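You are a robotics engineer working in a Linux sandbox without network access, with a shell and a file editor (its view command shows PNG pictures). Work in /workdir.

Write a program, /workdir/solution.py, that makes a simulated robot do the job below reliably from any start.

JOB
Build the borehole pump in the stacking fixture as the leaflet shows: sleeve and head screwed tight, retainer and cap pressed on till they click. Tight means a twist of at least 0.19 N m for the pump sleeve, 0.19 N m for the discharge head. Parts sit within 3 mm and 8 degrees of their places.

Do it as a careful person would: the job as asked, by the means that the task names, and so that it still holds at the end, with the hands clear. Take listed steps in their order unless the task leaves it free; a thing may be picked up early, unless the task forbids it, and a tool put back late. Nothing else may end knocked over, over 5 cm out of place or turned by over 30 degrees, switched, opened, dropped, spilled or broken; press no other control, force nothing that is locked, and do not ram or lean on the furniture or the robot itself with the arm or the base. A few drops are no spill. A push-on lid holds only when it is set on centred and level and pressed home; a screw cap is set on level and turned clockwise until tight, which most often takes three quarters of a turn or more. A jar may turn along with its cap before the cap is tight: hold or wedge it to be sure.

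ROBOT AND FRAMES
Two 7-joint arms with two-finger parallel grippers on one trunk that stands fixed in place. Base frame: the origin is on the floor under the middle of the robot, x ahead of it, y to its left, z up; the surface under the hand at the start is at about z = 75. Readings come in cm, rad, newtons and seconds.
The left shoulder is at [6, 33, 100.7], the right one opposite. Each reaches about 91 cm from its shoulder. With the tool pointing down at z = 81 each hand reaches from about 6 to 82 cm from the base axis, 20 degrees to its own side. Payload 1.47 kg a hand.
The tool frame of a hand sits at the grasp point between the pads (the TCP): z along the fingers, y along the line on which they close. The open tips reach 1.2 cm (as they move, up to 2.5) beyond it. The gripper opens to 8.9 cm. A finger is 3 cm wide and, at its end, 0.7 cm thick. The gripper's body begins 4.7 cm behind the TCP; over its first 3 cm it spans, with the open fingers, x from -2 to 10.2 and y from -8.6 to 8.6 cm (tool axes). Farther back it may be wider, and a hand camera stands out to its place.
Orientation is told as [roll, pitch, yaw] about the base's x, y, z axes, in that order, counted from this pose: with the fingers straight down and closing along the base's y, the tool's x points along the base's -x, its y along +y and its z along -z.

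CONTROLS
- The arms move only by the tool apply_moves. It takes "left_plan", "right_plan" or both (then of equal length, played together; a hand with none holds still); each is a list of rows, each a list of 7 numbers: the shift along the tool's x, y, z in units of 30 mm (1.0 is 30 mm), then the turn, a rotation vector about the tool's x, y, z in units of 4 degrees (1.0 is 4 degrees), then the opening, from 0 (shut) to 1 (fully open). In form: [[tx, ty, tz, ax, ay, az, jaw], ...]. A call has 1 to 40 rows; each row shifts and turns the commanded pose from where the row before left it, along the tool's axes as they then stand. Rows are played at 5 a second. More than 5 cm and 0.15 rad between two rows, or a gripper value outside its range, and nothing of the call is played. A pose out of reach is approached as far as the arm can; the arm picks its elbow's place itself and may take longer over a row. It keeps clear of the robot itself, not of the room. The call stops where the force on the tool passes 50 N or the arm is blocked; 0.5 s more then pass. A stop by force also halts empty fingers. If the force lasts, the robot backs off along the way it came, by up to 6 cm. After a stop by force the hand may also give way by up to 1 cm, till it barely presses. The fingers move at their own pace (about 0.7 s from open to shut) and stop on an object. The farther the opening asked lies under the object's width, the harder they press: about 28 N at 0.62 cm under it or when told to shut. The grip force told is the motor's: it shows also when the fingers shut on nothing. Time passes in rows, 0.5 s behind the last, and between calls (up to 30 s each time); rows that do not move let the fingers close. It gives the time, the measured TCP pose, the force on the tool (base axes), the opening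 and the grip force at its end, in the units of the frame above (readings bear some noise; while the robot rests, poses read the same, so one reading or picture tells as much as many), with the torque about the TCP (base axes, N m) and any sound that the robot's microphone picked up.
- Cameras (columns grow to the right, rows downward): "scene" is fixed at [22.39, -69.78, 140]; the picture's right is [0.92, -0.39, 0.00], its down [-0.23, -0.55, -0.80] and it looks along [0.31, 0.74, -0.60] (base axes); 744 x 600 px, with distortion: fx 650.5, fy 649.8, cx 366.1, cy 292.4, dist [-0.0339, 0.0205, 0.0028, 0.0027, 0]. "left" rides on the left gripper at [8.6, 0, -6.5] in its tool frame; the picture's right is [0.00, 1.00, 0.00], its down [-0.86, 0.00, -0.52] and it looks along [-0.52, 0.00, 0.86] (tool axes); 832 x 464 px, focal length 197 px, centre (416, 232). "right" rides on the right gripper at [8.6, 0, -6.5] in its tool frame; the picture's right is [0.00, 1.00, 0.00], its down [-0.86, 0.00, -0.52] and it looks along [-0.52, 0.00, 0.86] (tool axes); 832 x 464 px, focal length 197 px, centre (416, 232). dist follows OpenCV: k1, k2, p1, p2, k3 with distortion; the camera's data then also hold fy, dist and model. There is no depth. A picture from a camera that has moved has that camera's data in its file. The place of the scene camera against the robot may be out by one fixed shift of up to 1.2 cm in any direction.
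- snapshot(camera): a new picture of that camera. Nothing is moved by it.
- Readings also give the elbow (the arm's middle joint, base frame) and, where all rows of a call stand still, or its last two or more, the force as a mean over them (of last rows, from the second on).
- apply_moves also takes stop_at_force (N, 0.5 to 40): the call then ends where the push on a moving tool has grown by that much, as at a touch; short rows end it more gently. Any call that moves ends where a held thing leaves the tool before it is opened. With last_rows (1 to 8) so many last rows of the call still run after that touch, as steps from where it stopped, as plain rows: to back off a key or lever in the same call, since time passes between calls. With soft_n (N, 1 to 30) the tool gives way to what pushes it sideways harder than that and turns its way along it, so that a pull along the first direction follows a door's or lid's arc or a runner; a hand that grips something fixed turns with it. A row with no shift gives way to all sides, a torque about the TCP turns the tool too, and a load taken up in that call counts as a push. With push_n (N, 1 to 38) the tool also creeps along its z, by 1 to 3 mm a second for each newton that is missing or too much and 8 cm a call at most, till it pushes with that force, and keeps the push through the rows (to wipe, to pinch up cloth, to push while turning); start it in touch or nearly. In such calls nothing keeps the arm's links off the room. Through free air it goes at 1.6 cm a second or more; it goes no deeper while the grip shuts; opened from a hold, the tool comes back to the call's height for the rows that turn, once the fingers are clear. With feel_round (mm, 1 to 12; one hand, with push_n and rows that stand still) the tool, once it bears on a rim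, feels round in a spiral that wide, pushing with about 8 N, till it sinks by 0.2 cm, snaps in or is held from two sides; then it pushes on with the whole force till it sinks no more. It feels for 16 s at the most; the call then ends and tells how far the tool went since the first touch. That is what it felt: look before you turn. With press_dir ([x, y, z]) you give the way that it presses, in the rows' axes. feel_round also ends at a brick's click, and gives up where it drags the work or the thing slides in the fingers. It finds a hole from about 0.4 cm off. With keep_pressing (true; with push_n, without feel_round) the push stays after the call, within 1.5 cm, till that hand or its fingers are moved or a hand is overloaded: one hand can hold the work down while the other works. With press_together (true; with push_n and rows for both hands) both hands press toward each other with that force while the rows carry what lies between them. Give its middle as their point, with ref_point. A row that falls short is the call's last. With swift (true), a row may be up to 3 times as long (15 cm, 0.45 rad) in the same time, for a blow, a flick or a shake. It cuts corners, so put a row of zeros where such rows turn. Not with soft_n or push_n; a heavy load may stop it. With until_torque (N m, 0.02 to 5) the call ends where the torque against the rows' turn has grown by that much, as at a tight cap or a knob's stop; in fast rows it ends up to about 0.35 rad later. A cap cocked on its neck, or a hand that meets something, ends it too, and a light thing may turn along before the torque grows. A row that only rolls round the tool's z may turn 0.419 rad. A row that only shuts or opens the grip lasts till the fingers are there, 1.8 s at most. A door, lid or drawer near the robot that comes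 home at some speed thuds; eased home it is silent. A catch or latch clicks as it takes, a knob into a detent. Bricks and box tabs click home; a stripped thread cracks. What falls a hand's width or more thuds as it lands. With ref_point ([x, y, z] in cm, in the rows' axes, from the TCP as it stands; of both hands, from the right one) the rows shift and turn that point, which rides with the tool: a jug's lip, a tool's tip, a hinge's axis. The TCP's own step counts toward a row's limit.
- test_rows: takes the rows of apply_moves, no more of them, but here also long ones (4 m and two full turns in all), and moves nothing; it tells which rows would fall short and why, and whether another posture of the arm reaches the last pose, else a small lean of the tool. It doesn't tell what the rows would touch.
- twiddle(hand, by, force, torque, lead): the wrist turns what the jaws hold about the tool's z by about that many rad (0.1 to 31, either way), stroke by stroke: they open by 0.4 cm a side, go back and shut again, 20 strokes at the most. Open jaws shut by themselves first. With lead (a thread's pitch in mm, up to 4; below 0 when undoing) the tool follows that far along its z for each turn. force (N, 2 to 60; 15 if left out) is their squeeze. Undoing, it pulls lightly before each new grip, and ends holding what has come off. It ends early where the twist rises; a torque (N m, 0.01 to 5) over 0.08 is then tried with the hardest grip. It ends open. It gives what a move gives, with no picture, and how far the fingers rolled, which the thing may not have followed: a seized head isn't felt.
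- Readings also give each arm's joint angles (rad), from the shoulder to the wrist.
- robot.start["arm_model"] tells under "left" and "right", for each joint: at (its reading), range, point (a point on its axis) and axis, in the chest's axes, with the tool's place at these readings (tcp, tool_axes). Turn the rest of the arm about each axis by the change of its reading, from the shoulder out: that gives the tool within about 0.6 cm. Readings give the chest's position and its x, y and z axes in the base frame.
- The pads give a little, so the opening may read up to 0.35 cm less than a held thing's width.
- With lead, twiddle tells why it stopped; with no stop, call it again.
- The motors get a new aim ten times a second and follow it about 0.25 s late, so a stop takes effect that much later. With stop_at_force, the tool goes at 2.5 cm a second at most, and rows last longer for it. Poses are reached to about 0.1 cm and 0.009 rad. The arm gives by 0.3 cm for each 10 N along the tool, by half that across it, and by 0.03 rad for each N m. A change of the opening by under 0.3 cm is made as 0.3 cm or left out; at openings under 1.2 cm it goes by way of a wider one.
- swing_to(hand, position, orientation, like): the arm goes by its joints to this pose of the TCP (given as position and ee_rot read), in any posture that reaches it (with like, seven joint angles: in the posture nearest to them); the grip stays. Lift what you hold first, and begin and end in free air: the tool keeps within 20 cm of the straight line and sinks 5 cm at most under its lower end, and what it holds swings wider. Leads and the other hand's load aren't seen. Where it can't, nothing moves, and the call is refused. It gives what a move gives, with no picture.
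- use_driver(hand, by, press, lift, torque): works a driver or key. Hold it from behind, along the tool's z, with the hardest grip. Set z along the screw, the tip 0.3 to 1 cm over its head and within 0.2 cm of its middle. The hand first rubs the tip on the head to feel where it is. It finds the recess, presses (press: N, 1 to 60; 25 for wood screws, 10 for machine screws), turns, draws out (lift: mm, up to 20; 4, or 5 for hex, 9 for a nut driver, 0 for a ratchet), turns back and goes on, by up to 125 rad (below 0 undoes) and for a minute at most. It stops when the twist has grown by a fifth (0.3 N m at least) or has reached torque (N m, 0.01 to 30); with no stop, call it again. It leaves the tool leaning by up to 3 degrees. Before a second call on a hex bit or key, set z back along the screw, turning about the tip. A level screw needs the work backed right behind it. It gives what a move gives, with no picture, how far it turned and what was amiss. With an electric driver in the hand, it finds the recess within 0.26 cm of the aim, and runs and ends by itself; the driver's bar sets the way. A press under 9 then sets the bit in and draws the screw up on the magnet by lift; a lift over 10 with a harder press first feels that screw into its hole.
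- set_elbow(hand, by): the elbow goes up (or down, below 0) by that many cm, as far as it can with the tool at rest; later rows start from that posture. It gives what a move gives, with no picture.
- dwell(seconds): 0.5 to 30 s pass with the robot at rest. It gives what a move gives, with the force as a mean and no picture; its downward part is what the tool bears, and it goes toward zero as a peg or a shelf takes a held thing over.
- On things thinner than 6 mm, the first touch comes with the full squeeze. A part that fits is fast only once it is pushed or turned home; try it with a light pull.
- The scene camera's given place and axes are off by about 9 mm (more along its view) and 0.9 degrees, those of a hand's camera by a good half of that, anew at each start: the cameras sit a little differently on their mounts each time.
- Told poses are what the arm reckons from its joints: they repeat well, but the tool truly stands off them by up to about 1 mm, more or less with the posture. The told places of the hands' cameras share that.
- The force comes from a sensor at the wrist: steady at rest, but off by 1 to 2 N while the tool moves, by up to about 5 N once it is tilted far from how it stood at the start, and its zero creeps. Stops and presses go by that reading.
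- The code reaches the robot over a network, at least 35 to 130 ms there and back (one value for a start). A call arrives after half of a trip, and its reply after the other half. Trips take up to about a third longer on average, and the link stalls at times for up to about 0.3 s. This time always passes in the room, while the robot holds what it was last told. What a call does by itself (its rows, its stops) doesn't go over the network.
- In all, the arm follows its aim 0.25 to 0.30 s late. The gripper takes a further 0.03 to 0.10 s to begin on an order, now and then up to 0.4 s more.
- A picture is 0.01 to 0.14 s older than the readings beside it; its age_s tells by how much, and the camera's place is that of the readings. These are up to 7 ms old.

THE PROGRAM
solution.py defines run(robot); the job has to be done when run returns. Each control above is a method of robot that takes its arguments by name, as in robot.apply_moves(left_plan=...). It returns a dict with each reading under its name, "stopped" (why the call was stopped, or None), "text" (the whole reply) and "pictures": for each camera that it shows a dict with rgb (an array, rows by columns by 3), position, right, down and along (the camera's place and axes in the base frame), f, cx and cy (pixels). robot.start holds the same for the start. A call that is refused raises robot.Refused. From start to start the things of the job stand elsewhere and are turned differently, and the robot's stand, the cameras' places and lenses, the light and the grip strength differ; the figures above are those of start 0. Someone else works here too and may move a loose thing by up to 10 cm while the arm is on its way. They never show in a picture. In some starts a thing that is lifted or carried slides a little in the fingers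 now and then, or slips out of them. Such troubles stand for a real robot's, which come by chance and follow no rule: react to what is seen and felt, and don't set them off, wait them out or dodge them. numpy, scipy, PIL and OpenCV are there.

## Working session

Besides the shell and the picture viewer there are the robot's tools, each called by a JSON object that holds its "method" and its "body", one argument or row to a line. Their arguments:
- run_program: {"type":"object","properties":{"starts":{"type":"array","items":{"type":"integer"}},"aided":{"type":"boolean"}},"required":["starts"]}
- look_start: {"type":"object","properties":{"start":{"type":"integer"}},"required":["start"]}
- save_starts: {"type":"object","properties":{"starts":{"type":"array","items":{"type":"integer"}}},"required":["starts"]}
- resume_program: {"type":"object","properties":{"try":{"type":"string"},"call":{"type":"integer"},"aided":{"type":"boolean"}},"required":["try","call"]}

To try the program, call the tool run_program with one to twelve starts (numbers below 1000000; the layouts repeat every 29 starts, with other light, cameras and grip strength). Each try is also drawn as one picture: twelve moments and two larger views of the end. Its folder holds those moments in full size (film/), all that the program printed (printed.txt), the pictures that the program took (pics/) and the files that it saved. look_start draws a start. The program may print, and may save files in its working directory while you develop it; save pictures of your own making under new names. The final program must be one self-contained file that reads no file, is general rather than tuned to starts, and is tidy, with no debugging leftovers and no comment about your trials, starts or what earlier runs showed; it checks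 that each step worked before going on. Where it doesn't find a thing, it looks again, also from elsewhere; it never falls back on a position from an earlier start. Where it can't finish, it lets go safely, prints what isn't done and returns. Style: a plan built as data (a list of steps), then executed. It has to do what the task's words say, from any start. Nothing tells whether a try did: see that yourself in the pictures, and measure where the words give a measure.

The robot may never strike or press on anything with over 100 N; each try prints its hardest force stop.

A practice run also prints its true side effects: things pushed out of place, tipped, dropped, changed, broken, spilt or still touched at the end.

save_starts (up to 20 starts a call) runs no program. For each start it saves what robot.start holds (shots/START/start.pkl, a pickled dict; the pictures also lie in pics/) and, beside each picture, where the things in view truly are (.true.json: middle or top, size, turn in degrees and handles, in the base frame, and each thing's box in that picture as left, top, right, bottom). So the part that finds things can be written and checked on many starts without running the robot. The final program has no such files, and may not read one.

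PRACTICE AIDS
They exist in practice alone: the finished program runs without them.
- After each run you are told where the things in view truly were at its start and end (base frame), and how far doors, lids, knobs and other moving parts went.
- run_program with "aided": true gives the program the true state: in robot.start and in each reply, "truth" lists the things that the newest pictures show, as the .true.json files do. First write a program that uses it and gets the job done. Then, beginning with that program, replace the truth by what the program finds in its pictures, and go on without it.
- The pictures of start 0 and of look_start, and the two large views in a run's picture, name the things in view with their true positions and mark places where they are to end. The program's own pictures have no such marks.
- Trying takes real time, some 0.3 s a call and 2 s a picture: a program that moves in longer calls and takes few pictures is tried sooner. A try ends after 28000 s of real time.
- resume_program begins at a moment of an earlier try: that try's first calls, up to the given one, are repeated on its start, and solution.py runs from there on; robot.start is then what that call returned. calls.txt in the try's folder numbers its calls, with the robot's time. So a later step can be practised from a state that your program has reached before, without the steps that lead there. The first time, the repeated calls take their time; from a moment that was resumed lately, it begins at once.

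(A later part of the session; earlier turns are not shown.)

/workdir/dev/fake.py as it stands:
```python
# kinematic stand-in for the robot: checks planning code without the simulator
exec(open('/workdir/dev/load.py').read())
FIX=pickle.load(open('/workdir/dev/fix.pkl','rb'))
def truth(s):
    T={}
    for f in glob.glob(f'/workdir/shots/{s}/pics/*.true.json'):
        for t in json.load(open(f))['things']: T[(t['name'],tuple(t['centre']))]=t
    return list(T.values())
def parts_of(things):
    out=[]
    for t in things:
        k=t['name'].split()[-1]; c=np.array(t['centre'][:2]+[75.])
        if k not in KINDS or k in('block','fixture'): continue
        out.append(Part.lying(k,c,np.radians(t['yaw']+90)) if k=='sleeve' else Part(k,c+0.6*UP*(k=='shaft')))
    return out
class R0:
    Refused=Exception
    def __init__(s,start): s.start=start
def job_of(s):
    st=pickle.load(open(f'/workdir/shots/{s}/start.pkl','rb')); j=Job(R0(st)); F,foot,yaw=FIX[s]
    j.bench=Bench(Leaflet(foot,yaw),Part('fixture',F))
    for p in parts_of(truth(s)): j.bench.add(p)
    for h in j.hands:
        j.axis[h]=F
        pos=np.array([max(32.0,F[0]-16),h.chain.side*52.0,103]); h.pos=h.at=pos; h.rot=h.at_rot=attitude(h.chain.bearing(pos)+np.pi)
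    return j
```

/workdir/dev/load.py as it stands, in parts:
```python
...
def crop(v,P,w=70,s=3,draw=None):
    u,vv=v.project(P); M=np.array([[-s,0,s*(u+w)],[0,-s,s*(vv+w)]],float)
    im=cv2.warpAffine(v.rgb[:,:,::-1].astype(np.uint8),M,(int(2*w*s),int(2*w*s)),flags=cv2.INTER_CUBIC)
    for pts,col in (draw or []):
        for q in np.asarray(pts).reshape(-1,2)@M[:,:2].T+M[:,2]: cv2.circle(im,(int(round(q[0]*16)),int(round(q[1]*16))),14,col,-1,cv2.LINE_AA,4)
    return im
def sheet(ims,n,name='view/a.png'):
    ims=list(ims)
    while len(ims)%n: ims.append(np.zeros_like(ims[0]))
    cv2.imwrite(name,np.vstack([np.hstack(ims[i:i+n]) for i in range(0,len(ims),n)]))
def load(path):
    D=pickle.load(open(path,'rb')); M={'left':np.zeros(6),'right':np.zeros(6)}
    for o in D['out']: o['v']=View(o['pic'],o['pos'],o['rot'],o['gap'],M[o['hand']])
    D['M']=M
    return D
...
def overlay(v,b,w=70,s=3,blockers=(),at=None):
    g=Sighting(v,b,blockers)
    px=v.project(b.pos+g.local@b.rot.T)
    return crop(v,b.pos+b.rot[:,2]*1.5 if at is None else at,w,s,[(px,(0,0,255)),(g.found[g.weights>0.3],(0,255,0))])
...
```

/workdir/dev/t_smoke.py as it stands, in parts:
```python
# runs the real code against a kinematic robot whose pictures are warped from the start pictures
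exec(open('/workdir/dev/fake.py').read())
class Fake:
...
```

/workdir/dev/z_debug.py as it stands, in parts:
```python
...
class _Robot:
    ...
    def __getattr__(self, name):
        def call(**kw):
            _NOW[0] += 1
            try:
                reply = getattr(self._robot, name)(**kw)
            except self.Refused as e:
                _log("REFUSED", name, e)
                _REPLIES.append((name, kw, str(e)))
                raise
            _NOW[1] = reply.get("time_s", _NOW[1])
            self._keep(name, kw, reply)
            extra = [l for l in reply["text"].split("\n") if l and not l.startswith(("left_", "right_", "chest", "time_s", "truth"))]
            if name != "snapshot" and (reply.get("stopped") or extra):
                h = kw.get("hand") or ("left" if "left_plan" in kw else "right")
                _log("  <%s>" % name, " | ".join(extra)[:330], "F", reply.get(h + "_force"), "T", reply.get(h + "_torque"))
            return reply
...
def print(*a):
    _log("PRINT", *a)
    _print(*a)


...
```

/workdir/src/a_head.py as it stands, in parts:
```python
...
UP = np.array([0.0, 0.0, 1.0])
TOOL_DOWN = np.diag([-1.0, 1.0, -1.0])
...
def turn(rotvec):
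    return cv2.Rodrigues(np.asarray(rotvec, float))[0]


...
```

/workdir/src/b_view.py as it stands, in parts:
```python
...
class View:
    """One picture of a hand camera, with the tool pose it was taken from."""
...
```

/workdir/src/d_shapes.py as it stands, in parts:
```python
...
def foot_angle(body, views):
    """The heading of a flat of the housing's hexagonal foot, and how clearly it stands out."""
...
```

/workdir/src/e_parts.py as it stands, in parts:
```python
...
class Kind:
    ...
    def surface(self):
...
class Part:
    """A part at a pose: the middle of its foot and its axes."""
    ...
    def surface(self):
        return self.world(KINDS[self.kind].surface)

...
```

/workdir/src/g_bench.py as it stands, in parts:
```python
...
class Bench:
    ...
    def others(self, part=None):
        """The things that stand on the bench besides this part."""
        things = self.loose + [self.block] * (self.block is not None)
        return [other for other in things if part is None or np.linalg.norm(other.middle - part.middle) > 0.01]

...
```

```bash
cd /workdir && cut -c1-330 runs/009_start0/log.txt; echo; cut -c1-330 runs/009_start26/log.txt | tail -22
```

```text
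[1 3s]   <apply_moves> left joints allow a turn about the tool's z of: [1.92, -5.061] F [0.2, -0.1, -0.1] T [0.02, 0.04, 0.0]
[2 4s]   <apply_moves> right joints allow a turn about the tool's z of: [4.887, -1.571] F [0.2, 0.0, 0.5] T [-0.01, 0.02, 0.0]
[3 10s]   <apply_moves> right joints allow a turn about the tool's z of: [3.142, -4.363] F [-0.1, -0.2, 0.2] T [0.03, -0.02, 0.0]
[4 14s]   <apply_moves> left joints allow a turn about the tool's z of: [3.84, -4.189] F [0.2, 0.1, 0.1] T [-0.01, 0.04, -0.01]
[6 17s]   <apply_moves> left joints allow a turn about the tool's z of: [4.363, -3.491] F [-0.3, 0.2, 0.2] T [-0.02, -0.03, -0.01]
[7 17s] calib n3 [-0.243, -0.103, 0.462, 0.0, 0.004, 0.004] fixture [53.01, 9.96, 75.0] yaw -0.003 sup 0.76
[8 21s]   <apply_moves> left joints allow a turn about the tool's z of: [4.189, -2.967] F [0.2, -0.3, 0.2] T [0.04, 0.03, 0.0]
[10 26s]   <apply_moves> right joints allow a turn about the tool's z of: [3.665, -4.189] F [0.4, -0.1, 0.4] T [0.02, 0.06, 0.0]
[12 29s]   <apply_moves> right joints allow a turn about the tool's z of: [2.094, -4.014] F [0.4, -0.1, -0.1] T [0.04, 0.04, -0.01]
[13 29s] calib n3 [-0.256, 0.108, -0.716, -0.0, 0.001, 0.002] fixture [53.03, 10.07, 75.0] yaw -0.001 sup 0.73
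[13 29s] search 16 -> [('cap', [50.8, -24.6]), ('retainer', [50.4, -12.6]), ('head', [41.6, -20.2]), ('bearing', [60.4, 19.0]), ('shaft', [56.0, 29.0]), ('diffuser', [61.6, 3.8]), ('diffuser', [32.0, -23.8]), ('diffuser', [40.4, -1.8]), ('diffuser', [39.2, 8.6]), ('sleeve', [28.8, -21.0]), ('housing', [46.4, 23.4]), ('impeller',
[14 35s]   <apply_moves> right joints allow a turn about the tool's z of: [3.665, -3.665] F [0.2, -0.1, 0.3] T [0.02, 0.04, 0.0]
[16 39s]   <apply_moves> right joints allow a turn about the tool's z of: [1.745, -4.887] F [0.2, -0.2, 0.4] T [0.03, 0.04, 0.01]
[18 44s]   <apply_moves> right joints allow a turn about the tool's z of: [4.363, -2.094] F [0.0, -0.1, 0.1] T [0.01, -0.02, 0.0]
[19 44s] calib n5 [-0.278, 0.112, -0.77, -0.0, -0.0, 0.002] fixture [53.05, 10.08, 75.0] yaw -0.002 sup 0.72
[20 51s]   <apply_moves> right joints allow a turn about the tool's z of: [4.189, -4.189] F [0.1, 0.3, 0.0] T [-0.04, 0.02, 0.02]
[21 55s]   <apply_moves> left joints allow a turn about the tool's z of: [3.84, -2.967] F [0.1, 0.3, 0.0] T [-0.05, 0.02, -0.01]
[23 59s]   <apply_moves> left joints allow a turn about the tool's z of: [2.269, -4.538] F [0.4, 0.4, 0.0] T [-0.07, 0.06, 0.0]
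[25 64s]   <apply_moves> left joints allow a turn about the tool's z of: [5.061, -1.92] F [0.4, 0.2, 0.0] T [-0.04, 0.06, -0.03]
[26 64s] calib n5 [-0.337, 0.006, 0.474, -0.003, 0.004, 0.004] fixture [53.0, 10.04, 75.0] yaw -0.003 sup 0.89
[26 64s] choose left housing [46.4, 23.4, 75.0] spin 165 lean 0.00
[27 69s]   <apply_moves> left joints allow a turn about the tool's z of: [3.491, -3.316] F [0.4, 0.1, -0.1] T [-0.01, 0.04, 0.02]
[28 69s]     fit housing r7 sup 0.79 at [46.26, 23.62, 75.0] d [-0.16, 0.21, 0.0] tilt [0.0, 0.0]
[28 69s]     foot_angle 21.0 clarity 1.84
[29 72s]   <apply_moves> left joints allow a turn about the tool's z of: [2.967, -2.967] F [0.4, 0.3, -0.2] T [-0.05, 0.07, 0.01]
[30 72s]     fit housing r7 sup 0.92 at [46.35, 23.55, 75.0] d [0.1, -0.07, 0.0] tilt [0.0, 0.0]
[31 73s]   <apply_moves> left joints allow a turn about the tool's z of: [2.967, -2.967] F [0.4, 0.3, 0.3] T [-0.05, 0.07, 0.0]
[32 76s]   <apply_moves> left joints allow a turn about the tool's z of: [3.84, -3.142] F [0.5, 0.5, 0.2] T [-0.08, 0.09, 0.0]
[33 76s]     fit housing r4 sup 0.82 at [46.29, 23.55, 75.0] d [-0.06, -0.01, 0.0] tilt [0.0, 0.0]
[34 78s]   <apply_moves> left joints allow a turn about the tool's z of: [3.84, -3.142] F [-1.5, -1.4, 2.7] T [-0.07, 0.07, 0.0]
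[34 78s]   closed gap 5.61 joints [-0.1, 0.1, 0.4, 2.4, -0.1, 0.6, 0.0]
[35 79s]   <apply_moves> left joints allow a turn about the tool's z of: [2.967, -2.967] F [0.7, 0.3, -4.4] T [-0.05, 0.11, 0.0]
[36 81s]   <apply_moves> left joints allow a turn about the tool's z of: [3.491, -3.316] F [0.5, 0.5, -4.0] T [-0.07, 0.07, 0.0]
[37 81s]     fit housing r3 sup 0.96 at [53.05, 10.08, 79.48] d [0.08, 0.05, 0.08] tilt [0.1, -0.0]
[37 81s]     fit housing r14 sup 0.96 at [53.05, 10.08, 79.48] d [0.08, 0.05, 0.08] tilt [0.1, -0.0]
[37 81s]     fit fixture r4 sup 0.83 at [52.99, 10.06, 74.93] d [-0.03, 0.04, -0.07] tilt [0.0, 0.0]
[37 81s]   mouth-axis [-0.02, 0.02, 2.2] joints [0.0, 0.4, 0.4, 2.0, -0.2, 0.8, -0.0]
[38 83s]   <apply_moves> left joints allow a turn about the tool's z of: [3.491, -3.316] F [0.5, 0.2, -4.2] T [-0.03, 0.08, 0.01]
[39 84s]   <apply_moves> left joints allow a turn about the tool's z of: [3.491, -3.316] F [0.6, 0.2, -4.0] T [-0.03, 0.09, -0.01]
[40 85s]   <apply_moves> left joints allow a turn about the tool's z of: [3.491, -3.316] F [0.4, -0.1, -4.3] T [0.01, 0.08, 0.01]
[41 86s]   <apply_moves> left joints allow a turn about the tool's z of: [3.491, -3.316] F [0.3, -0.1, -4.4] T [0.01, 0.06, 0.0]
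[42 90s]   <apply_moves> left joints allow a turn about the tool's z of: [3.491, -3.84] | stopped in row 17 (left hand): the force on the tool changed by as much as was asked; the commanded pose now lies on the row's line, as far along as the tool got F [0.4, -0.3, -2.7] T [-0.01, 0.04, 0.0]
[42 90s]   lowered to 1.09 off axis [-0.02, 0.01] F [0.4, -0.3, -2.7] gap 5.61
[43 92s]   <apply_moves> left joints allow a turn about the tool's z of: [3.491, -3.84] F [0.5, -0.2, -0.3] T [0.03, 0.07, -0.01]
[44 93s]   <apply_moves> left joints allow a turn about the tool's z of: [3.491, -3.316] F [0.5, 0.4, -0.3] T [-0.06, 0.08, -0.01]
[45 93s]     fit housing r5 sup 0.84 at [52.99, 10.03, 76.05] d [-0.0, -0.01, -0.04] tilt [0.1, 0.2]
[45 93s] BUILT housing at [-0.02, -0.01, 1.05]
[45 93s] choose left shaft [56.0, 29.0, 75.6] spin 180 lean 0.00
[46 96s]   <apply_moves> left joints allow a turn about the tool's z of: [3.142, -2.967] F [0.5, 0.1, -0.1] T [-0.01, 0.07, 0.0]
[47 96s]     fit shaft r7 sup 0.90 at [56.14, 29.04, 75.6] d [0.12, 0.02, 0.0] tilt [0.1, 0.0]
[48 97s]   <apply_moves> left joints allow a turn about the tool's z of: [3.142, -2.967] F [0.4, 0.2, 0.1] T [-0.03, 0.06, -0.01]
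[49 100s]   <apply_moves> left joints allow a turn about the tool's z of: [3.316, -2.967] F [0.6, 0.1, -0.2] T [-0.02, 0.09, -0.01]
[50 100s]     fit shaft r4 sup 0.88 at [56.1, 29.05, 75.6] d [-0.04, 0.01, 0.0] tilt [-0.1, -0.1]
[51 102s]   <apply_moves> left joints allow a turn about the tool's z of: [3.316, -2.967] F [0.5, 0.2, -0.1] T [-0.06, 0.08, 0.0]
[51 102s]   closed gap 0.99 joints [-0.2, 0.2, 0.3, 2.0, -0.1, 0.9, 0.1]
[52 104s]   <apply_moves> left joints allow a turn about the tool's z of: [3.84, -2.967] F [0.3, -0.2, -1.4] T [0.02, 0.05, -0.01]
[53 106s]   <apply_moves> left joints allow a turn about the tool's z of: [3.665, -3.142] F [0.4, 0.1, -1.4] T [-0.02, 0.07, -0.01]
[54 106s]     fit shaft r3 sup 0.88 at [53.05, 10.1, 83.84] d [0.05, 0.12, -0.01] tilt [-0.2, 0.0]
[54 106s]     fit shaft r14 sup 0.86 at [52.97, 10.13, 83.49] d [-0.03, 0.15, -0.35] tilt [-2.8, 1.5]
[54 106s]     fit housing r4 sup 0.85 at [52.99, 10.05, 75.99] d [0.01, 0.02, -0.06] tilt [0.0, 0.0]
[54 106s]   mouth-axis [-0.01, 0.01, 6.6] joints [0.0, 0.2, 0.5, 1.8, -0.1, 1.1, 0.0]
[55 108s]   <apply_moves> left joints allow a turn about the tool's z of: [3.665, -3.142] F [0.5, 0.3, -1.5] T [-0.04, 0.07, -0.01]
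[56 108s]   <apply_moves> left joints allow a turn about the tool's z of: [3.665, -3.142] F [0.8, 0.2, -1.5] T [-0.03, 0.11, 0.0]
[57 114s]   <apply_moves> left joints allow a turn about the tool's z of: [3.665, -3.142] | stopped in row 22 (left hand): the force on the tool changed by as much as was asked; the commanded pose now lies on the row's line, as far along as the tool got F [0.1, 0.4, -0.1] T [-0.03, 0.06, 0.0]
[57 114s]   lowered to 4.05 off axis [-0.05, 0.01] F [0.1, 0.4, -0.1] gap 0.99
[58 115s]   <apply_moves> left joints allow a turn about the tool's z of: [3.665, -3.142] F [0.5, -0.2, -0.2] T [0.02, 0.08, 0.0]
[59 116s]   <apply_moves> left joints allow a turn about the tool's z of: [3.142, -3.142] F [0.6, 0.3, -0.2] T [-0.04, 0.1, -0.01]
[60 116s]     fit shaft r5 sup 0.80 at [53.14, 9.99, 78.92] d [0.18, -0.06, -0.12] tilt [-0.8, 0.2]
[60 116s] BUILT shaft at [0.14, -0.05, 3.92]
[60 116s] choose left impeller [48.4, 42.2, 75.0] spin 195 lean -0.52
[61 120s]   <apply_moves> left joints allow a turn about the tool's z of: [4.014, -4.014] F [0.8, 0.2, -0.2] T [-0.03, 0.1, 0.01]
[62 120s]     fit impeller r7 sup 0.92 at [48.61, 42.08, 75.0] d [0.19, -0.14, 0.0] tilt [0.0, 0.0]
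[63 122s]   <apply_moves> left joints allow a turn about the tool's z of: [4.014, -4.014] F [0.0, 0.3, 0.1] T [-0.02, 0.03, 0.0]
[64 125s]   <apply_moves> left joints allow a turn about the tool's z of: [4.887, -2.967] F [0.8, 0.0, -0.1] T [-0.01, 0.11, 0.02]
[65 125s]     fit impeller r4 sup 0.77 at [48.62, 42.07, 75.0] d [0.01, -0.01, 0.0] tilt [0.0, 0.0]
[65 125s]     bore_angle -0.211023619864351
[66 126s]   <apply_moves> left joints allow a turn about the tool's z of: [4.887, -4.712] F [0.4, 0.1, 0.0] T [-0.02, 0.06, 0.0]
[66 126s]   closed gap 1.59 joints [0.5, 0.2, -0.8, 2.8, -0.4, -0.3, 0.5]
[67 128s]   <apply_moves> left joints allow a turn about the tool's z of: [4.538, -3.142] | stopped in row 4 (left hand): the held thing left the tool; the commanded pose is now the measured one F [0.8, 0.1, 0.3] T [-0.02, 0.15, 0.02]
[68 133s]   <apply_moves> left joints allow a turn about the tool's z of: [3.665, -3.142] F [0.4, -0.1, 0.2] T [0.02, 0.09, -0.02]
[69 133s] PRINT the impeller slipped out of the fingers
[69 133s] choose left impeller [38.4, 39.8, 75.0] spin 150 lean -0.52
[70 137s]   <apply_moves> left joints allow a turn about the tool's z of: [2.793, -4.712] F [0.7, 0.2, -0.1] T [-0.04, 0.1, -0.05]
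[71 137s]     fit impeller r7 sup 0.89 at [38.33, 39.94, 75.0] d [-0.09, 0.13, 0.0] tilt [0.0, 0.0]
[72 138s]   <apply_moves> left joints allow a turn about the tool's z of: [2.793, -4.712] F [0.3, 0.0, -0.1] T [0.01, 0.04, -0.01]
[73 141s]   <apply_moves> left joints allow a turn about the tool's z of: [2.793, -5.061] F [0.8, 0.1, 0.1] T [-0.01, 0.13, -0.04]
[74 141s]     fit impeller r4 sup 0.82 at [38.33, 39.92, 75.0] d [-0.0, -0.02, 0.0] tilt [0.0, 0.0]
[74 141s]     bore_angle -0.1776661363217199
[75 143s]   <apply_moves> left joints allow a turn about the tool's z of: [2.793, -5.061] F [0.9, 0.4, 0.2] T [-0.05, 0.15, -0.08]
[75 143s]   closed gap 1.56 joints [0.8, -0.8, -1.7, 2.9, -1.4, 0.3, -0.2]
[76 144s]   <apply_moves> left joints allow a turn about the tool's z of: [2.793, -4.887] F [0.9, 0.7, -0.3] T [-0.1, 0.12, -0.08]
[77 149s]   <apply_moves> left joints allow a turn about the tool's z of: [4.014, -2.793] F [0.7, 0.3, -0.1] T [-0.04, 0.1, -0.04]
[78 149s]     fit impeller r3 sup 0.80 at [53.0, 10.09, 95.08] d [0.04, 0.07, 0.05] tilt [0.9, -0.4]
[78 149s]     fit impeller r14 sup 0.84 at [53.0, 10.09, 95.14] d [0.04, 0.06, 0.11] tilt [2.3, -0.9]
[78 149s]     fit shaft r6 sup 0.53 at [52.98, 10.04, 78.92] d [-0.02, 0.0, 0.0] tilt [-0.2, 0.4]
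[78 149s]   mouth-axis [-0.08, 0.11, 17.8] joints [1.1, -0.2, -0.6, 2.4, -0.4, 0.5, 0.4]
[79 150s]   <apply_moves> left joints allow a turn about the tool's z of: [4.014, -2.793] F [0.8, 0.3, 0.0] T [-0.03, 0.14, -0.05]
[80 151s]   <apply_moves> left joints allow a turn about the tool's z of: [4.014, -2.793] F [0.5, 0.4, -0.2] T [-0.05, 0.07, -0.04]
[81 152s]   <apply_moves> left joints allow a turn about the tool's z of: [4.014, -2.793] F [0.7, 0.0, 0.1] T [0.01, 0.12, -0.02]
[82 153s]   <apply_moves> left joints allow a turn about the tool's z of: [4.014, -2.793] F [0.8, 0.2, -0.1] T [-0.03, 0.12, -0.04]
[83 162s]   <apply_moves> left joints allow a turn about the tool's z of: [3.84, -3.84] F [0.8, 0.4, -0.3] T [-0.08, 0.09, -0.05]
[84 164s]   <apply_moves> left joints allow a turn about the tool's z of: [4.014, -3.84] | stopped in row 8 (left hand): the force on the tool changed by as much as was asked; the commanded pose now lies on the row's line, as far along as the tool got F [0.7, 0.3, 0.2] T [-0.05, 0.1, -0.05]
[84 164s]   lowered to 6.65 off axis [0.05, 0.01] F [0.7, 0.3, 0.2] gap 1.56
[85 166s]   <apply_moves> left joints allow a turn about the tool's z of: [4.014, -3.84] F [0.6, 0.0, -0.2] T [0.0, 0.07, -0.01]
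[86 168s]   <apply_moves> left joints allow a turn about the tool's z of: [4.014, -2.793] F [0.6, 0.2, -0.5] T [-0.04, 0.06, -0.04]
[87 168s]     fit impeller r5 sup 0.94 at [53.01, 10.08, 81.48] d [-0.04, 0.03, -0.17] tilt [0.3, -0.0]
[87 168s] BUILT impeller at [0.01, 0.04, 6.48]
[87 168s] choose left diffuser [39.2, 8.6, 75.0] spin 150 lean -0.52
[88 171s]   <apply_moves> left joints allow a turn about the tool's z of: [4.189, -4.014] F [0.9, 0.1, 0.1] T [-0.01, 0.14, -0.04]
[89 171s]     fit diffuser r7 sup 0.80 at [39.19, 8.65, 75.0] d [-0.03, 0.04, 0.0] tilt [0.0, 0.0]
[90 172s]   <apply_moves> left joints allow a turn about the tool's z of: [4.189, -4.014] F [0.6, 0.2, 0.2] T [-0.02, 0.1, -0.04]
[91 176s]   <apply_moves> left joints allow a turn about the tool's z of: [6.283, -2.094] F [1.0, 0.1, 0.3] T [0.0, 0.17, -0.05]
[92 176s]     fit diffuser r4 sup 0.72 at [39.22, 8.64, 75.0] d [0.04, -0.01, 0.0] tilt [0.0, 0.0]
[93 177s]   <apply_moves> left joints allow a turn about the tool's z of: [6.283, -2.094] F [1.0, 0.3, 0.1] T [-0.04, 0.15, -0.06]
[93 177s]   closed gap 4.80 joints [0.4, 0.2, 0.1, 2.5, -2.5, 0.0, 2.4]
[94 179s]   <apply_moves> left joints allow a turn about the tool's z of: [6.283, -1.047] F [0.9, 0.4, -0.2] T [-0.06, 0.13, -0.06]
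[95 184s]   <apply_moves> left joints allow a turn about the tool's z of: [3.665, -3.142] F [0.6, 0.4, -0.3] T [-0.06, 0.1, -0.05]
[96 184s]     fit diffuser r3 sup 0.90 at [53.15, 10.01, 95.02] d [0.11, 0.02, 0.04] tilt [0.3, -0.2]
[96 184s]     fit diffuser r14 sup 0.90 at [53.15, 10.01, 95.02] d [0.11, 0.02, 0.04] tilt [0.3, -0.2]
[96 184s]     fit shaft r6 sup 0.28 at [53.0, 10.05, 78.92] d [-0.0, 0.01, 0.0] tilt [1.6, 2.3]
[96 184s]   mouth-axis [0.0, 0.0, 17.8] joints [1.2, -0.2, -0.7, 2.4, -0.2, 0.4, 0.1]
[97 185s]   <apply_moves> left joints allow a turn about the tool's z of: [3.665, -3.142] F [0.7, 0.4, 0.2] T [-0.04, 0.14, -0.06]
[98 186s]   <apply_moves> left joints allow a turn about the tool's z of: [3.665, -3.142] F [0.5, 0.6, -0.1] T [-0.08, 0.09, -0.06]
[99 188s]   <apply_moves> left joints allow a turn about the tool's z of: [3.665, -3.142] F [0.6, 0.5, -0.2] T [-0.06, 0.1, -0.05]
[100 188s]   <apply_moves> left joints allow a turn about the tool's z of: [3.665, -3.142] F [0.6, 0.4, -0.1] T [-0.05, 0.1, -0.05]
[101 197s]   <apply_moves> left joints allow a turn about the tool's z of: [4.014, -4.189] F [0.7, 0.2, 0.0] T [-0.04, 0.1, -0.04]
[102 199s]   <apply_moves> left joints allow a turn about the tool's z of: [4.014, -4.189] | stopped in row 8 (left hand): the force on the tool changed by as much as was asked; the commanded pose now lies on the row's line, as far along as the tool got F [0.8, 0.9, 0.9] T [-0.07, 0.15, -0.07]
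[102 199s]   lowered to 6.64 off axis [-0.05, 0.02] F [0.8, 0.9, 0.9] gap 4.80
[103 201s]   <apply_moves> left joints allow a turn about the tool's z of: [4.014, -4.189] F [0.9, 0.2, 0.3] T [-0.01, 0.15, -0.05]
[104 203s]   <apply_moves> left joints allow a turn about the tool's z of: [3.84, -3.142] F [0.6, 0.1, 0.0] T [-0.02, 0.08, -0.04]
[105 203s]     fit diffuser r5 sup 0.99 at [52.91, 10.07, 81.58] d [-0.04, 0.01, -0.06] tilt [0.6, 0.2]
[105 203s] BUILT diffuser at [-0.09, 0.03, 6.58]
[105 203s] choose left impeller [34.4, 18.2, 75.0] spin 105 lean -0.52
[106 206s]   <apply_moves> left joints allow a turn about the tool's z of: [2.793, -4.887] F [0.5, 0.3, -0.1] T [-0.04, 0.07, -0.06]
[107 206s]     fit impeller r7 sup 0.91 at [34.49, 18.34, 75.0] d [0.07, 0.13, 0.0] tilt [0.0, 0.0]
[108 208s]   <apply_moves> left joints allow a turn about the tool's z of: [2.618, -4.887] F [0.7, 0.5, 0.1] T [-0.06, 0.11, -0.08]
[109 210s]   <apply_moves> left joints allow a turn about the tool's z of: [2.618, -5.061] F [1.0, 0.4, 0.5] T [-0.02, 0.15, -0.09]
[110 210s]     fit impeller r4 sup 0.78 at [34.49, 18.29, 75.0] d [0.01, -0.05, 0.0] tilt [0.0, 0.0]
[110 210s]     bore_angle -0.45238569752024543
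[111 212s]   <apply_moves> left joints allow a turn about the tool's z of: [2.618, -5.061] F [0.4, 0.9, 1.5] T [-0.04, 0.15, -0.09]
[111 212s]   closed gap 1.56 joints [1.4, -0.6, -1.5, 3.0, -0.5, 0.1, -0.9]
[112 214s]   <apply_moves> left joints allow a turn about the tool's z of: [2.618, -4.887] F [0.8, 0.4, -0.2] T [-0.06, 0.11, -0.09]
[113 217s]   <apply_moves> left joints allow a turn about the tool's z of: [3.316, -3.665] F [0.8, 0.5, 0.4] T [-0.03, 0.14, -0.08]
[114 217s]     fit impeller r3 sup 0.87 at [52.95, 10.16, 94.79] d [-0.01, 0.12, -0.17] tilt [0.5, -0.6]
[114 217s]     fit impeller r14 sup 0.87 at [52.93, 10.18, 94.7] d [-0.03, 0.14, -0.26] tilt [0.5, -0.7]
[114 217s]     fit shaft r6 sup 0.39 at [53.01, 10.06, 78.92] d [0.0, 0.02, 0.0] tilt [0.8, 2.3]
[114 217s]   mouth-axis [0.19, 0.57, 17.79] joints [1.5, -0.3, -1.0, 2.3, -0.1, 0.5, -0.4]
[115 219s]   <apply_moves> left joints allow a turn about the tool's z of: [3.316, -3.84] F [0.7, 0.1, 0.3] T [-0.01, 0.11, -0.06]
[116 220s]   <apply_moves> left joints allow a turn about the tool's z of: [3.316, -3.84] F [0.5, 0.6, 0.0] T [-0.06, 0.08, -0.08]
[117 222s]   <apply_moves> left joints allow a turn about the tool's z of: [3.316, -3.84] | stopped in row 7 (left hand): the force on the tool changed by as much as was asked; the commanded pose now lies on the row's line, as far along as the tool got F [0.5, 0.5, 0.3] T [-0.06, 0.09, -0.07]
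[117 222s]   lowered to 17.99 off axis [0.25, 0.49] F [0.5, 0.5, 0.3] gap 1.56
[118 223s]   <apply_moves> left joints allow a turn about the tool's z of: [3.316, -3.84] F [0.4, 0.7, -0.1] T [-0.08, 0.06, -0.07]
[119 240s]   <apply_moves> left joints allow a turn about the tool's z of: [3.316, -3.84] | the left tool went since the first touch: [0.08, -0.05, 0.0] F [0.2, 0.7, 7.9] T [-0.1, 0.11, -0.09]
[120 242s]   <apply_moves> left joints allow a turn about the tool's z of: [3.316, -3.84] | stopped in row 5 (left hand): the force on the tool changed by as much as was asked; the commanded pose now lies on the row's line, as far along as the tool got F [0.7, 0.8, -0.1] T [-0.09, 0.09, -0.07]
[120 242s]   lowered to 17.88 off axis [0.42, 0.42] F [0.7, 0.8, -0.1] gap 1.56
[120 242s] PRINT Not done: the impeller does not go down to its seat
[120 242s] cpu 16 s

[32 74s]   <apply_moves> left joints allow a turn about the tool's z of: [3.84, -3.491] F [0.2, -0.1, 0.1] T [0.02, 0.04, 0.01]
[33 74s]     fit housing r4 sup 0.84 at [58.27, 40.08, 75.0] d [-0.04, -0.02, 0.0] tilt [0.0, 0.0]
[34 75s]   <apply_moves> left joints allow a turn about the tool's z of: [3.84, -3.491] F [0.0, -0.3, -0.1] T [0.04, 0.0, 0.01]
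[34 75s]   closed gap 5.56 joints [0.2, 0.5, -0.3, 2.0, 0.2, 0.7, -0.0]
[35 77s]   <apply_moves> left joints allow a turn about the tool's z of: [3.316, -3.491] F [-0.4, 0.0, -4.3] T [0.0, -0.03, 0.01]
[36 80s]   <apply_moves> left joints allow a turn about the tool's z of: [4.014, -2.967] F [-0.2, 0.1, -4.2] T [-0.01, -0.01, 0.01]
[37 80s]     fit housing r3 sup 0.80 at [57.91, 0.1, 79.38] d [-0.02, 0.08, 0.05] tilt [0.2, -0.1]
[37 80s]     fit housing r14 sup 0.79 at [57.91, 0.1, 79.38] d [-0.02, 0.08, 0.05] tilt [0.2, -0.1]
[37 80s]     fit fixture r4 sup 0.73 at [57.99, 0.12, 74.91] d [0.01, -0.05, -0.09] tilt [0.0, 0.0]
[37 80s]   mouth-axis [-0.02, 0.01, 2.2] joints [0.6, 0.6, -0.1, 1.6, 0.1, 1.0, 0.5]
[38 82s]   <apply_moves> left joints allow a turn about the tool's z of: [4.014, -2.967] F [-0.2, 0.1, -3.8] T [0.01, -0.03, 0.01]
[39 83s]   <apply_moves> left joints allow a turn about the tool's z of: [4.014, -2.967] F [0.0, 0.1, -4.0] T [-0.01, 0.01, 0.01]
[40 84s]   <apply_moves> left joints allow a turn about the tool's z of: [4.014, -2.967] F [-0.3, 0.1, -4.0] T [0.0, -0.04, 0.01]
[41 85s]   <apply_moves> left joints allow a turn about the tool's z of: [4.014, -2.967] F [-0.1, 0.1, -3.9] T [-0.01, -0.01, 0.01]
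[42 87s]   <apply_moves> left joints allow a turn about the tool's z of: [4.014, -2.967] | stopped in row 10 (left hand): the force on the tool changed by as much as was asked; the commanded pose now lies on the row's line, as far along as the tool got F [-0.6, 0.4, -2.8] T [-0.03, -0.01, 0.0]
[42 87s]   lowered to 1.97 off axis [-0.07, 0.02] F [-0.6, 0.4, -2.8] gap 5.56
[43 88s]   <apply_moves> left joints allow a turn about the tool's z of: [4.014, -2.967] F [-0.3, -0.1, -3.9] T [0.02, -0.04, 0.01]
[44 95s]   <apply_moves> left joints allow a turn about the tool's z of: [4.014, -2.967] | the left tool went since the first touch: [-0.46, 0.05, -0.06] | stopped in row 3 (left hand): it sank and bears again, or is held from two sides; the commanded pose is now the measured one F [-1.9, -0.6, -1.4] T [-0.06, 0.07, -0.06]
[45 96s]   <apply_moves> left joints allow a turn about the tool's z of: [4.014, -2.967] | stopped in row 3 (left hand): the force on the tool changed by as much as was asked; the commanded pose now lies on the row's line, as far along as the tool got F [-0.5, -0.4, -3.0] T [-0.02, -0.02, 0.02]
[45 96s]   lowered to 1.94 off axis [-0.36, 0.07] F [-0.5, -0.4, -3.0] gap 5.52
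[45 96s] PRINT Not done: the housing does not go down to its seat
[45 96s] cpu 11 s
```

```bash
cd /workdir && sed -i 's/if l and not l.startswith(("left_", "right_", "chest", "time_s", "truth"))\]/if l and not l.startswith(("left_", "right_", "chest", "time_s", "truth")) and "joints allow" not in l]\n            extra = [l.split("; the commanded")[0].replace("the force on the tool changed by as much as was asked", "touch") for l in extra]/' dev/z_debug.py && grep -v "joints allow" runs/009_start26/log.txt | cut -c1-700 | head -12; grep "search 16" runs/009_start0/log.txt; cat >> dev/load.py <<'E'
import re,os
class Run:
    def __init__(s,path):
        s.path='/workdir/runs/'+path; s.R=pickle.load(open(s.path+'/replies.pkl','rb')); s.M={'left':np.zeros(6),'right':np.zeros(6)}; s.axis={}
        s.log=open(s.path+'/log.txt').read().split('\n')
        for l in s.log:
            m=re.match(r'\[(\d+) .*calib n\d+ (\[.*?\]) fixture (\[.*?\])',l)
            if m:
                n=int(m[1]); h=[r for r in s.R[:n+1] if r[0]=='snapshot'][-1][1]['camera']; s.M[h][:]=eval(m[2]); s.axis[h]=np.array(eval(m[3]))
    def shots(s): return [i for i,r in enumerate(s.R) if r[0]=='snapshot']
    def view(s,n,h=None):
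        name,kw,r=s.R[n]; h=h or kw['camera']; pic=dict(r['pictures'][h])
        k=sum(1 for q in s.R[1:n+1] if not isinstance(q[2],str))
        fs=sorted(glob.glob(s.path+'/pics/*_%s.png'%h)); idx=[i for i,q in enumerate(s.R) if not isinstance(q[2],str) and h in q[2]['pictures']].index(n)
        pic['rgb']=cv2.imread(fs[idx])[:,:,::-1]
        v=View(pic,np.array(r[h+'_position']),Rotation.from_euler('xyz',r[h+'_ee_rot']).as_matrix()@TOOL_DOWN,r[h+'_finger_gap'],s.M[h]); v.truth=r.get('truth'); v.hand=h
        return v
E
cat > /tmp/t.py <<'E'
exec(open('dev/load.py').read())
A=Run('009_start0'); B=Run('009_start26')
ims=[]
v=B.view(28); p=Part('housing',np.array([58.27,40.08,75])); a,c=foot_angle(p,[v]); print(np.degrees(a),c)
ims.append(overlay(v,Part('housing foot',p.pos,turn(a*UP)),45,3.5))
v=A.view(28); p=Part('housing',np.array([46.26,23.62,75])); a,c=foot_angle(p,[v]); print(np.degrees(a),c)
ims.append(overlay(v,Part('housing foot',p.pos,turn(a*UP)),45,3.5))
for n in (60,65,78,87,96,105,114): 
    v=A.view(n); ims.append(crop(v,np.array([53,10,90.]) if n!=65 else np.array([48.6,42.1,77]),63,2.5))
ims.append(crop(B.view(37),np.array([58,0,80.]),90,1.75))
sheet(ims,5)
E
python3 /tmp/t.py
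```

```text
[8 18s] calib n3 [-0.403, -0.332, -0.939, 0.007, -0.007, 0.002] fixture [57.98, 0.17, 75.0] yaw -0.002 sup 0.76
[13 28s] calib n3 [-0.136, -0.292, 0.611, 0.001, -0.003, -0.008] fixture [57.98, 0.16, 75.0] yaw 0.005 sup 0.72
[13 28s] search 16 -> [('cap', [63.8, -22.4]), ('retainer', [56.6, -12.8]), ('head', [55.4, -20.4]), ('bearing', [48.6, 8.4]), ('shaft', [68.2, 12.0]), ('diffuser', [43.8, -28.4]), ('diffuser', [64.2, -40.0]), ('diffuser', [37.0, 18.8]), ('diffuser', [43.0, -45.6]), ('sleeve', [41.8, -18.8]), ('housing', [58.2, 40.0]), ('impeller', [59.4, 20.4]), ('impeller', [68.2, -3.6]), ('impeller', [43.0, -1.6]), ('impeller', [45.0, 36.8]), ('poppet', [42.2, -9.2])]
[19 43s] calib n5 [-0.192, 0.016, 0.576, -0.006, -0.005, -0.01] fixture [57.98, 0.16, 75.0] yaw 0.001 sup 0.84
[26 62s] calib n5 [-0.176, 0.011, -1.097, -0.001, -0.002, 0.004] fixture [58.01, 0.11, 75.0] yaw -0.002 sup 0.72
[26 62s] choose left housing [58.2, 40.0, 75.0] spin 195 lean 0.00
[28 67s]     fit housing r7 sup 0.78 at [58.21, 40.1, 75.0] d [0.03, 0.14, 0.0] tilt [0.0, 0.0]
[28 67s]     foot_angle 18.0 clarity 1.43
[30 70s]     fit housing r7 sup 0.88 at [58.31, 40.1, 75.0] d [0.09, -0.01, 0.0] tilt [0.0, 0.0]
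[33 74s]     fit housing r4 sup 0.84 at [58.27, 40.08, 75.0] d [-0.04, -0.02, 0.0] tilt [0.0, 0.0]
[34 75s]   closed gap 5.56 joints [0.2, 0.5, -0.3, 2.0, 0.2, 0.7, -0.0]
[37 80s]     fit housing r3 sup 0.80 at [57.91, 0.1, 79.38] d [-0.02, 0.08, 0.05] tilt [0.2, -0.1]
[13 29s] search 16 -> [('cap', [50.8, -24.6]), ('retainer', [50.4, -12.6]), ('head', [41.6, -20.2]), ('bearing', [60.4, 19.0]), ('shaft', [56.0, 29.0]), ('diffuser', [61.6, 3.8]), ('diffuser', [32.0, -23.8]), ('diffuser', [40.4, -1.8]), ('diffuser', [39.2, 8.6]), ('sleeve', [28.8, -21.0]), ('housing', [46.4, 23.4]), ('impeller', [35.2, 27.4]), ('impeller', [48.4, 42.2]), ('impeller', [38.4, 39.8]), ('impeller', [34.4, 18.2]), ('poppet', [57.2, -8.6])]Traceback (most recent call last):
  File "/tmp/t.py", line 4, in <module>
    v=B.view(28); p=Part('housing',np.array([58.27,40.08,75])); a,c=foot_angle(p,[v]); print(np.degrees(a),c)
  File "<string>", line 49, in view
KeyError: 'left_position'
```

View /workdir/view/a.png

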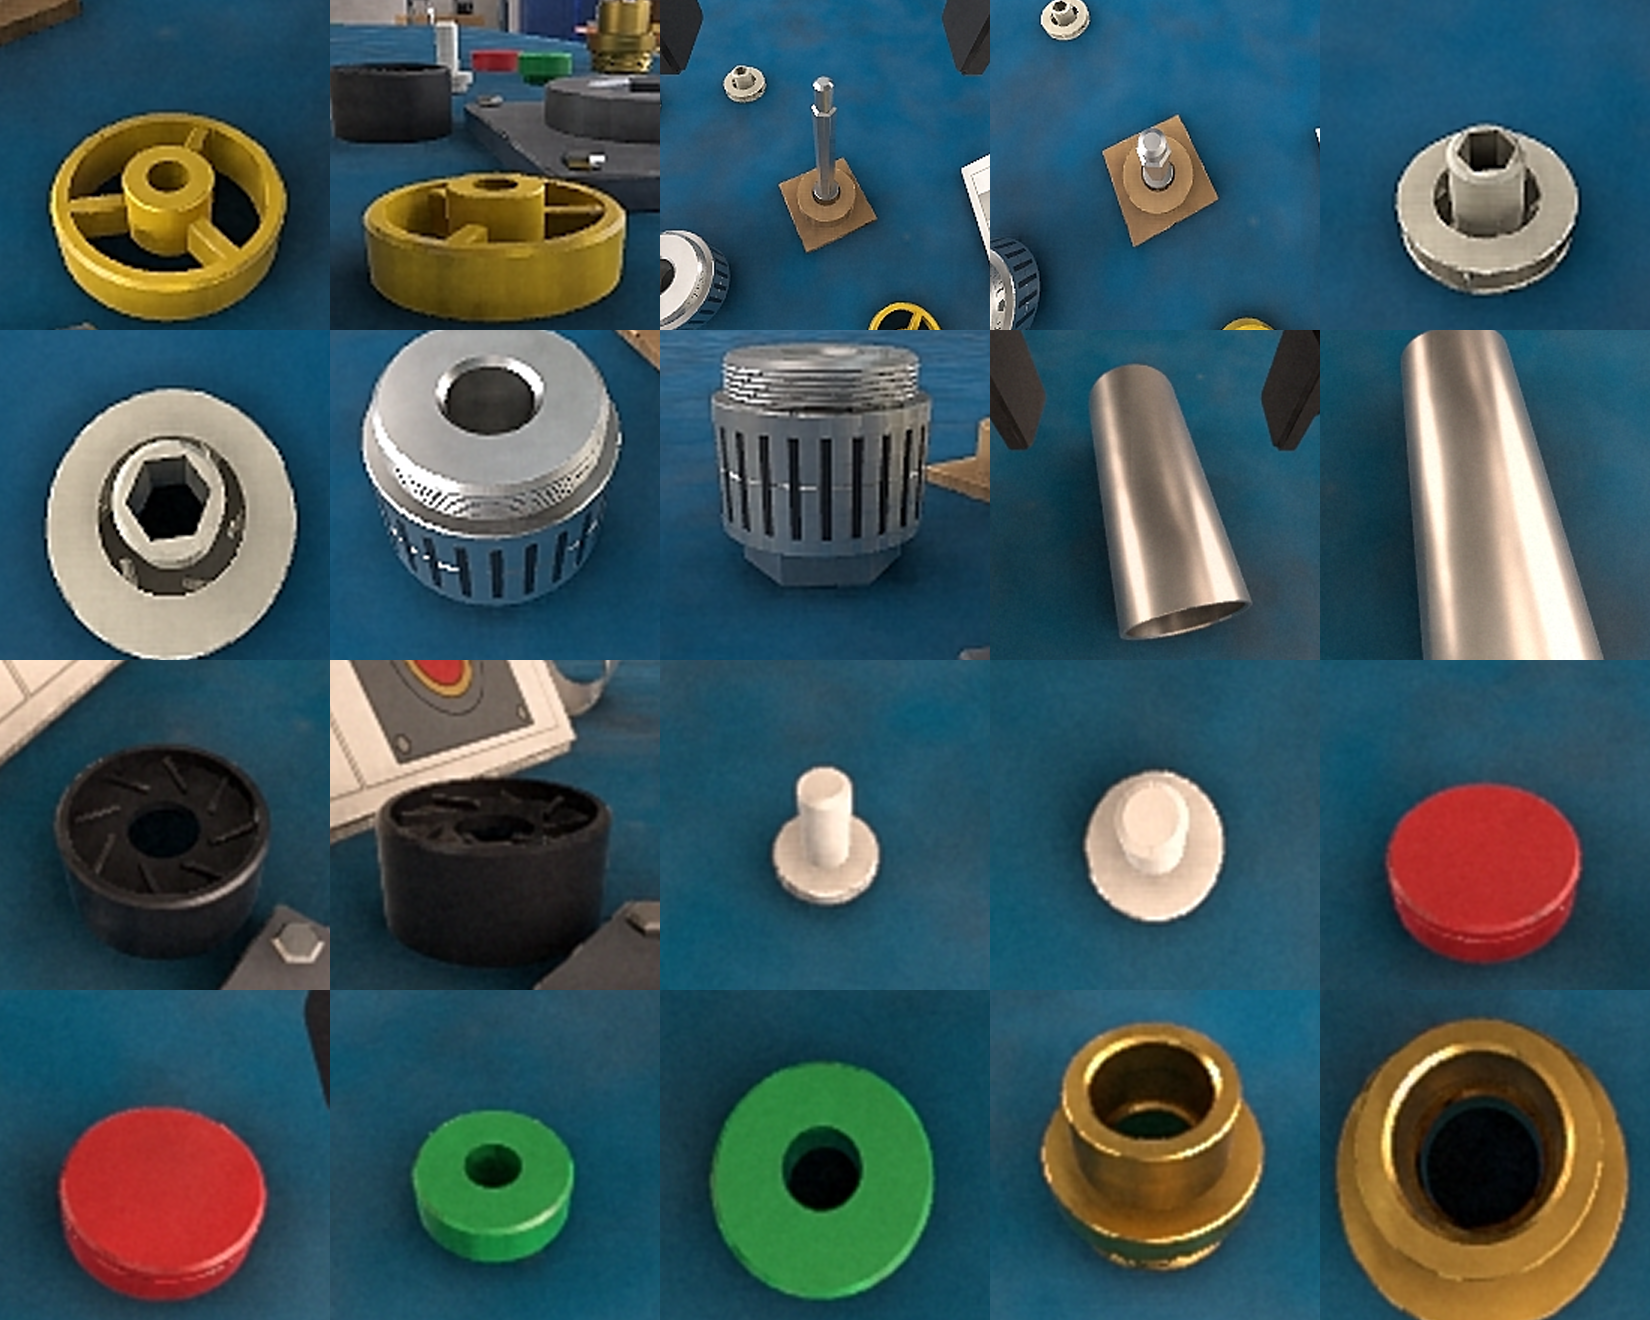

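```bash
cd /workdir && python3 - <<'E'
p='dev/load.py'; s=open(p).read()
s=s.replace("        v=View(pic,np.array(r[h+'_position'])","        truth=r.get('truth'); r=[q[2] for q in s.R[:n+1] if not isinstance(q[2],str) and h+'_position' in q[2]][-1]\n        v=View(pic,np.array(r[h+'_position'])").replace("v.truth=r.get('truth')","v.truth=truth")
open(p,'w').write(s)
E
rm view/a.png; python3 /tmp/t.py; python3 -c "
import pickle; R=pickle.load(open('runs/009_start0/replies.pkl','rb')); print(R[28][2].keys(), R[67][2].keys()); print(R[28][2]['truth'][0])"
```

```text
19.5 1.2912798243538368
21.0 1.8514571098529937
dict_keys(['stopped', 'text', 'taken', 'truth', 'pictures']) dict_keys(['stopped', 'text', 'time_s', 'left_position', 'left_ee_rot', 'left_force', 'left_torque', 'left_finger_gap', 'left_finger_force', 'left_joint angles', 'left_elbow', 'right_position', 'right_ee_rot', 'right_force', 'right_torque', 'right_finger_gap', 'right_finger_force', 'right_joint angles', 'right_elbow', "left joints allow a turn about the tool's z of", 'chest position', 'chest axes', 'stopped in row 4 (left hand)', 'truth', 'pictures'])
{'name': 'intake housing', 'centre': [46.4, 23.5, 77.8], 'size': [5.6, 5.6, 5.6], 'yaw': 50.0, 'tilt': 0, 'foot_top_z': [75.0, 80.6]}
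```

View /workdir/view/a.png

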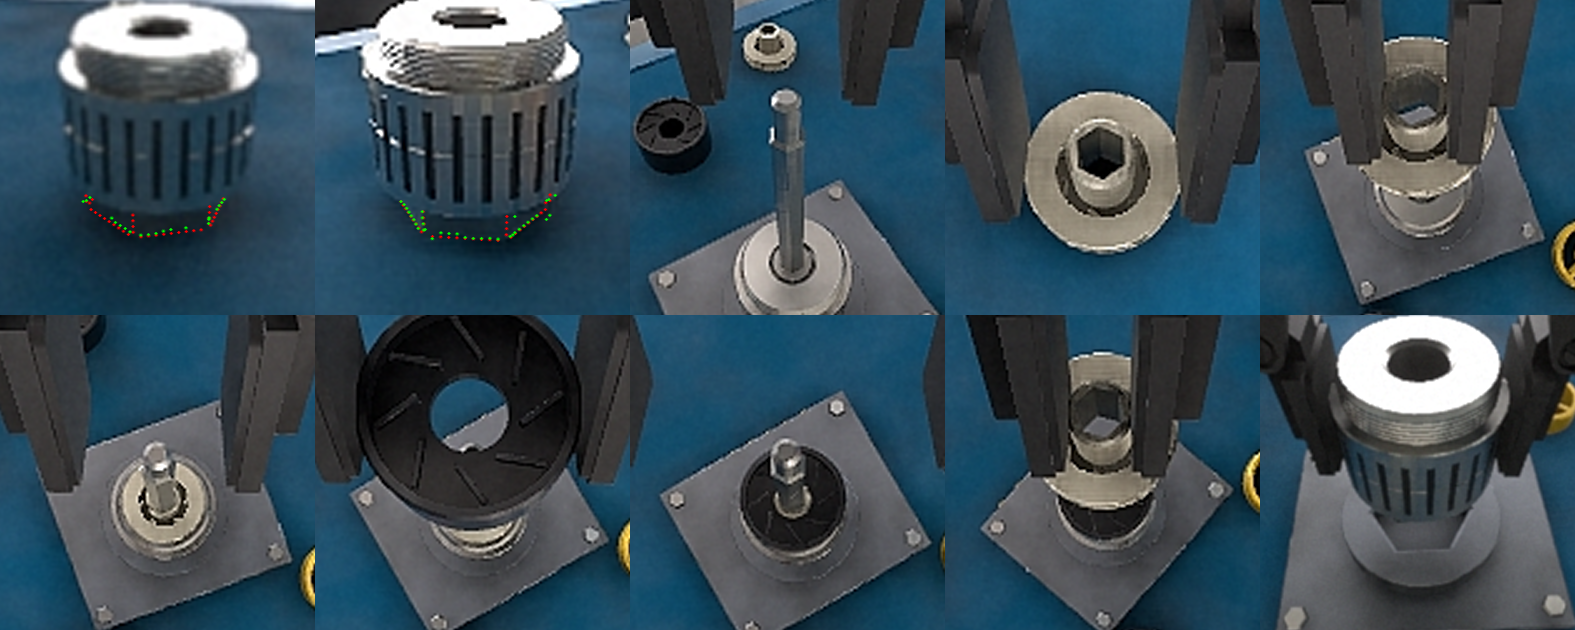

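```bash
cd /workdir && cat > /tmp/t.py <<'E'
exec(open('/workdir/dev/fake.py').read())
ims=[]
for s in (4,17,20,27,22,19):
    j=job_of(s); im=np.full((400,520,3),255,np.uint8)
    P=lambda p:(int(260-(p[1]-5)*4),int(400-(p[0]-5)*4))
    for p in j.bench.fixed[j.bench.fixed[:,2]<120]: cv2.circle(im,P(p),1,(180,180,180),-1)
    for part in j.bench.others():
        for p in part.surface(): cv2.circle(im,P(p),1,(200,120,0),-1)
    for part in j.bench.loose: cv2.putText(im,part.kind[:3],P(part.middle),0,0.45,(0,0,200),1)
    for y in (33,-33): cv2.circle(im,P((6,y)),27*4,(0,160,0),1); cv2.circle(im,P((6,y)),70*4,(0,160,0),1)
    cv2.putText(im,str(s)+' '+str(j.bench.fixture.pos[:2].round()),(5,20),0,0.6,(0,0,0),1); ims.append(im)
sheet(ims,3)
E
rm view/a.png; python3 /tmp/t.py
```

```text
(no output)
```

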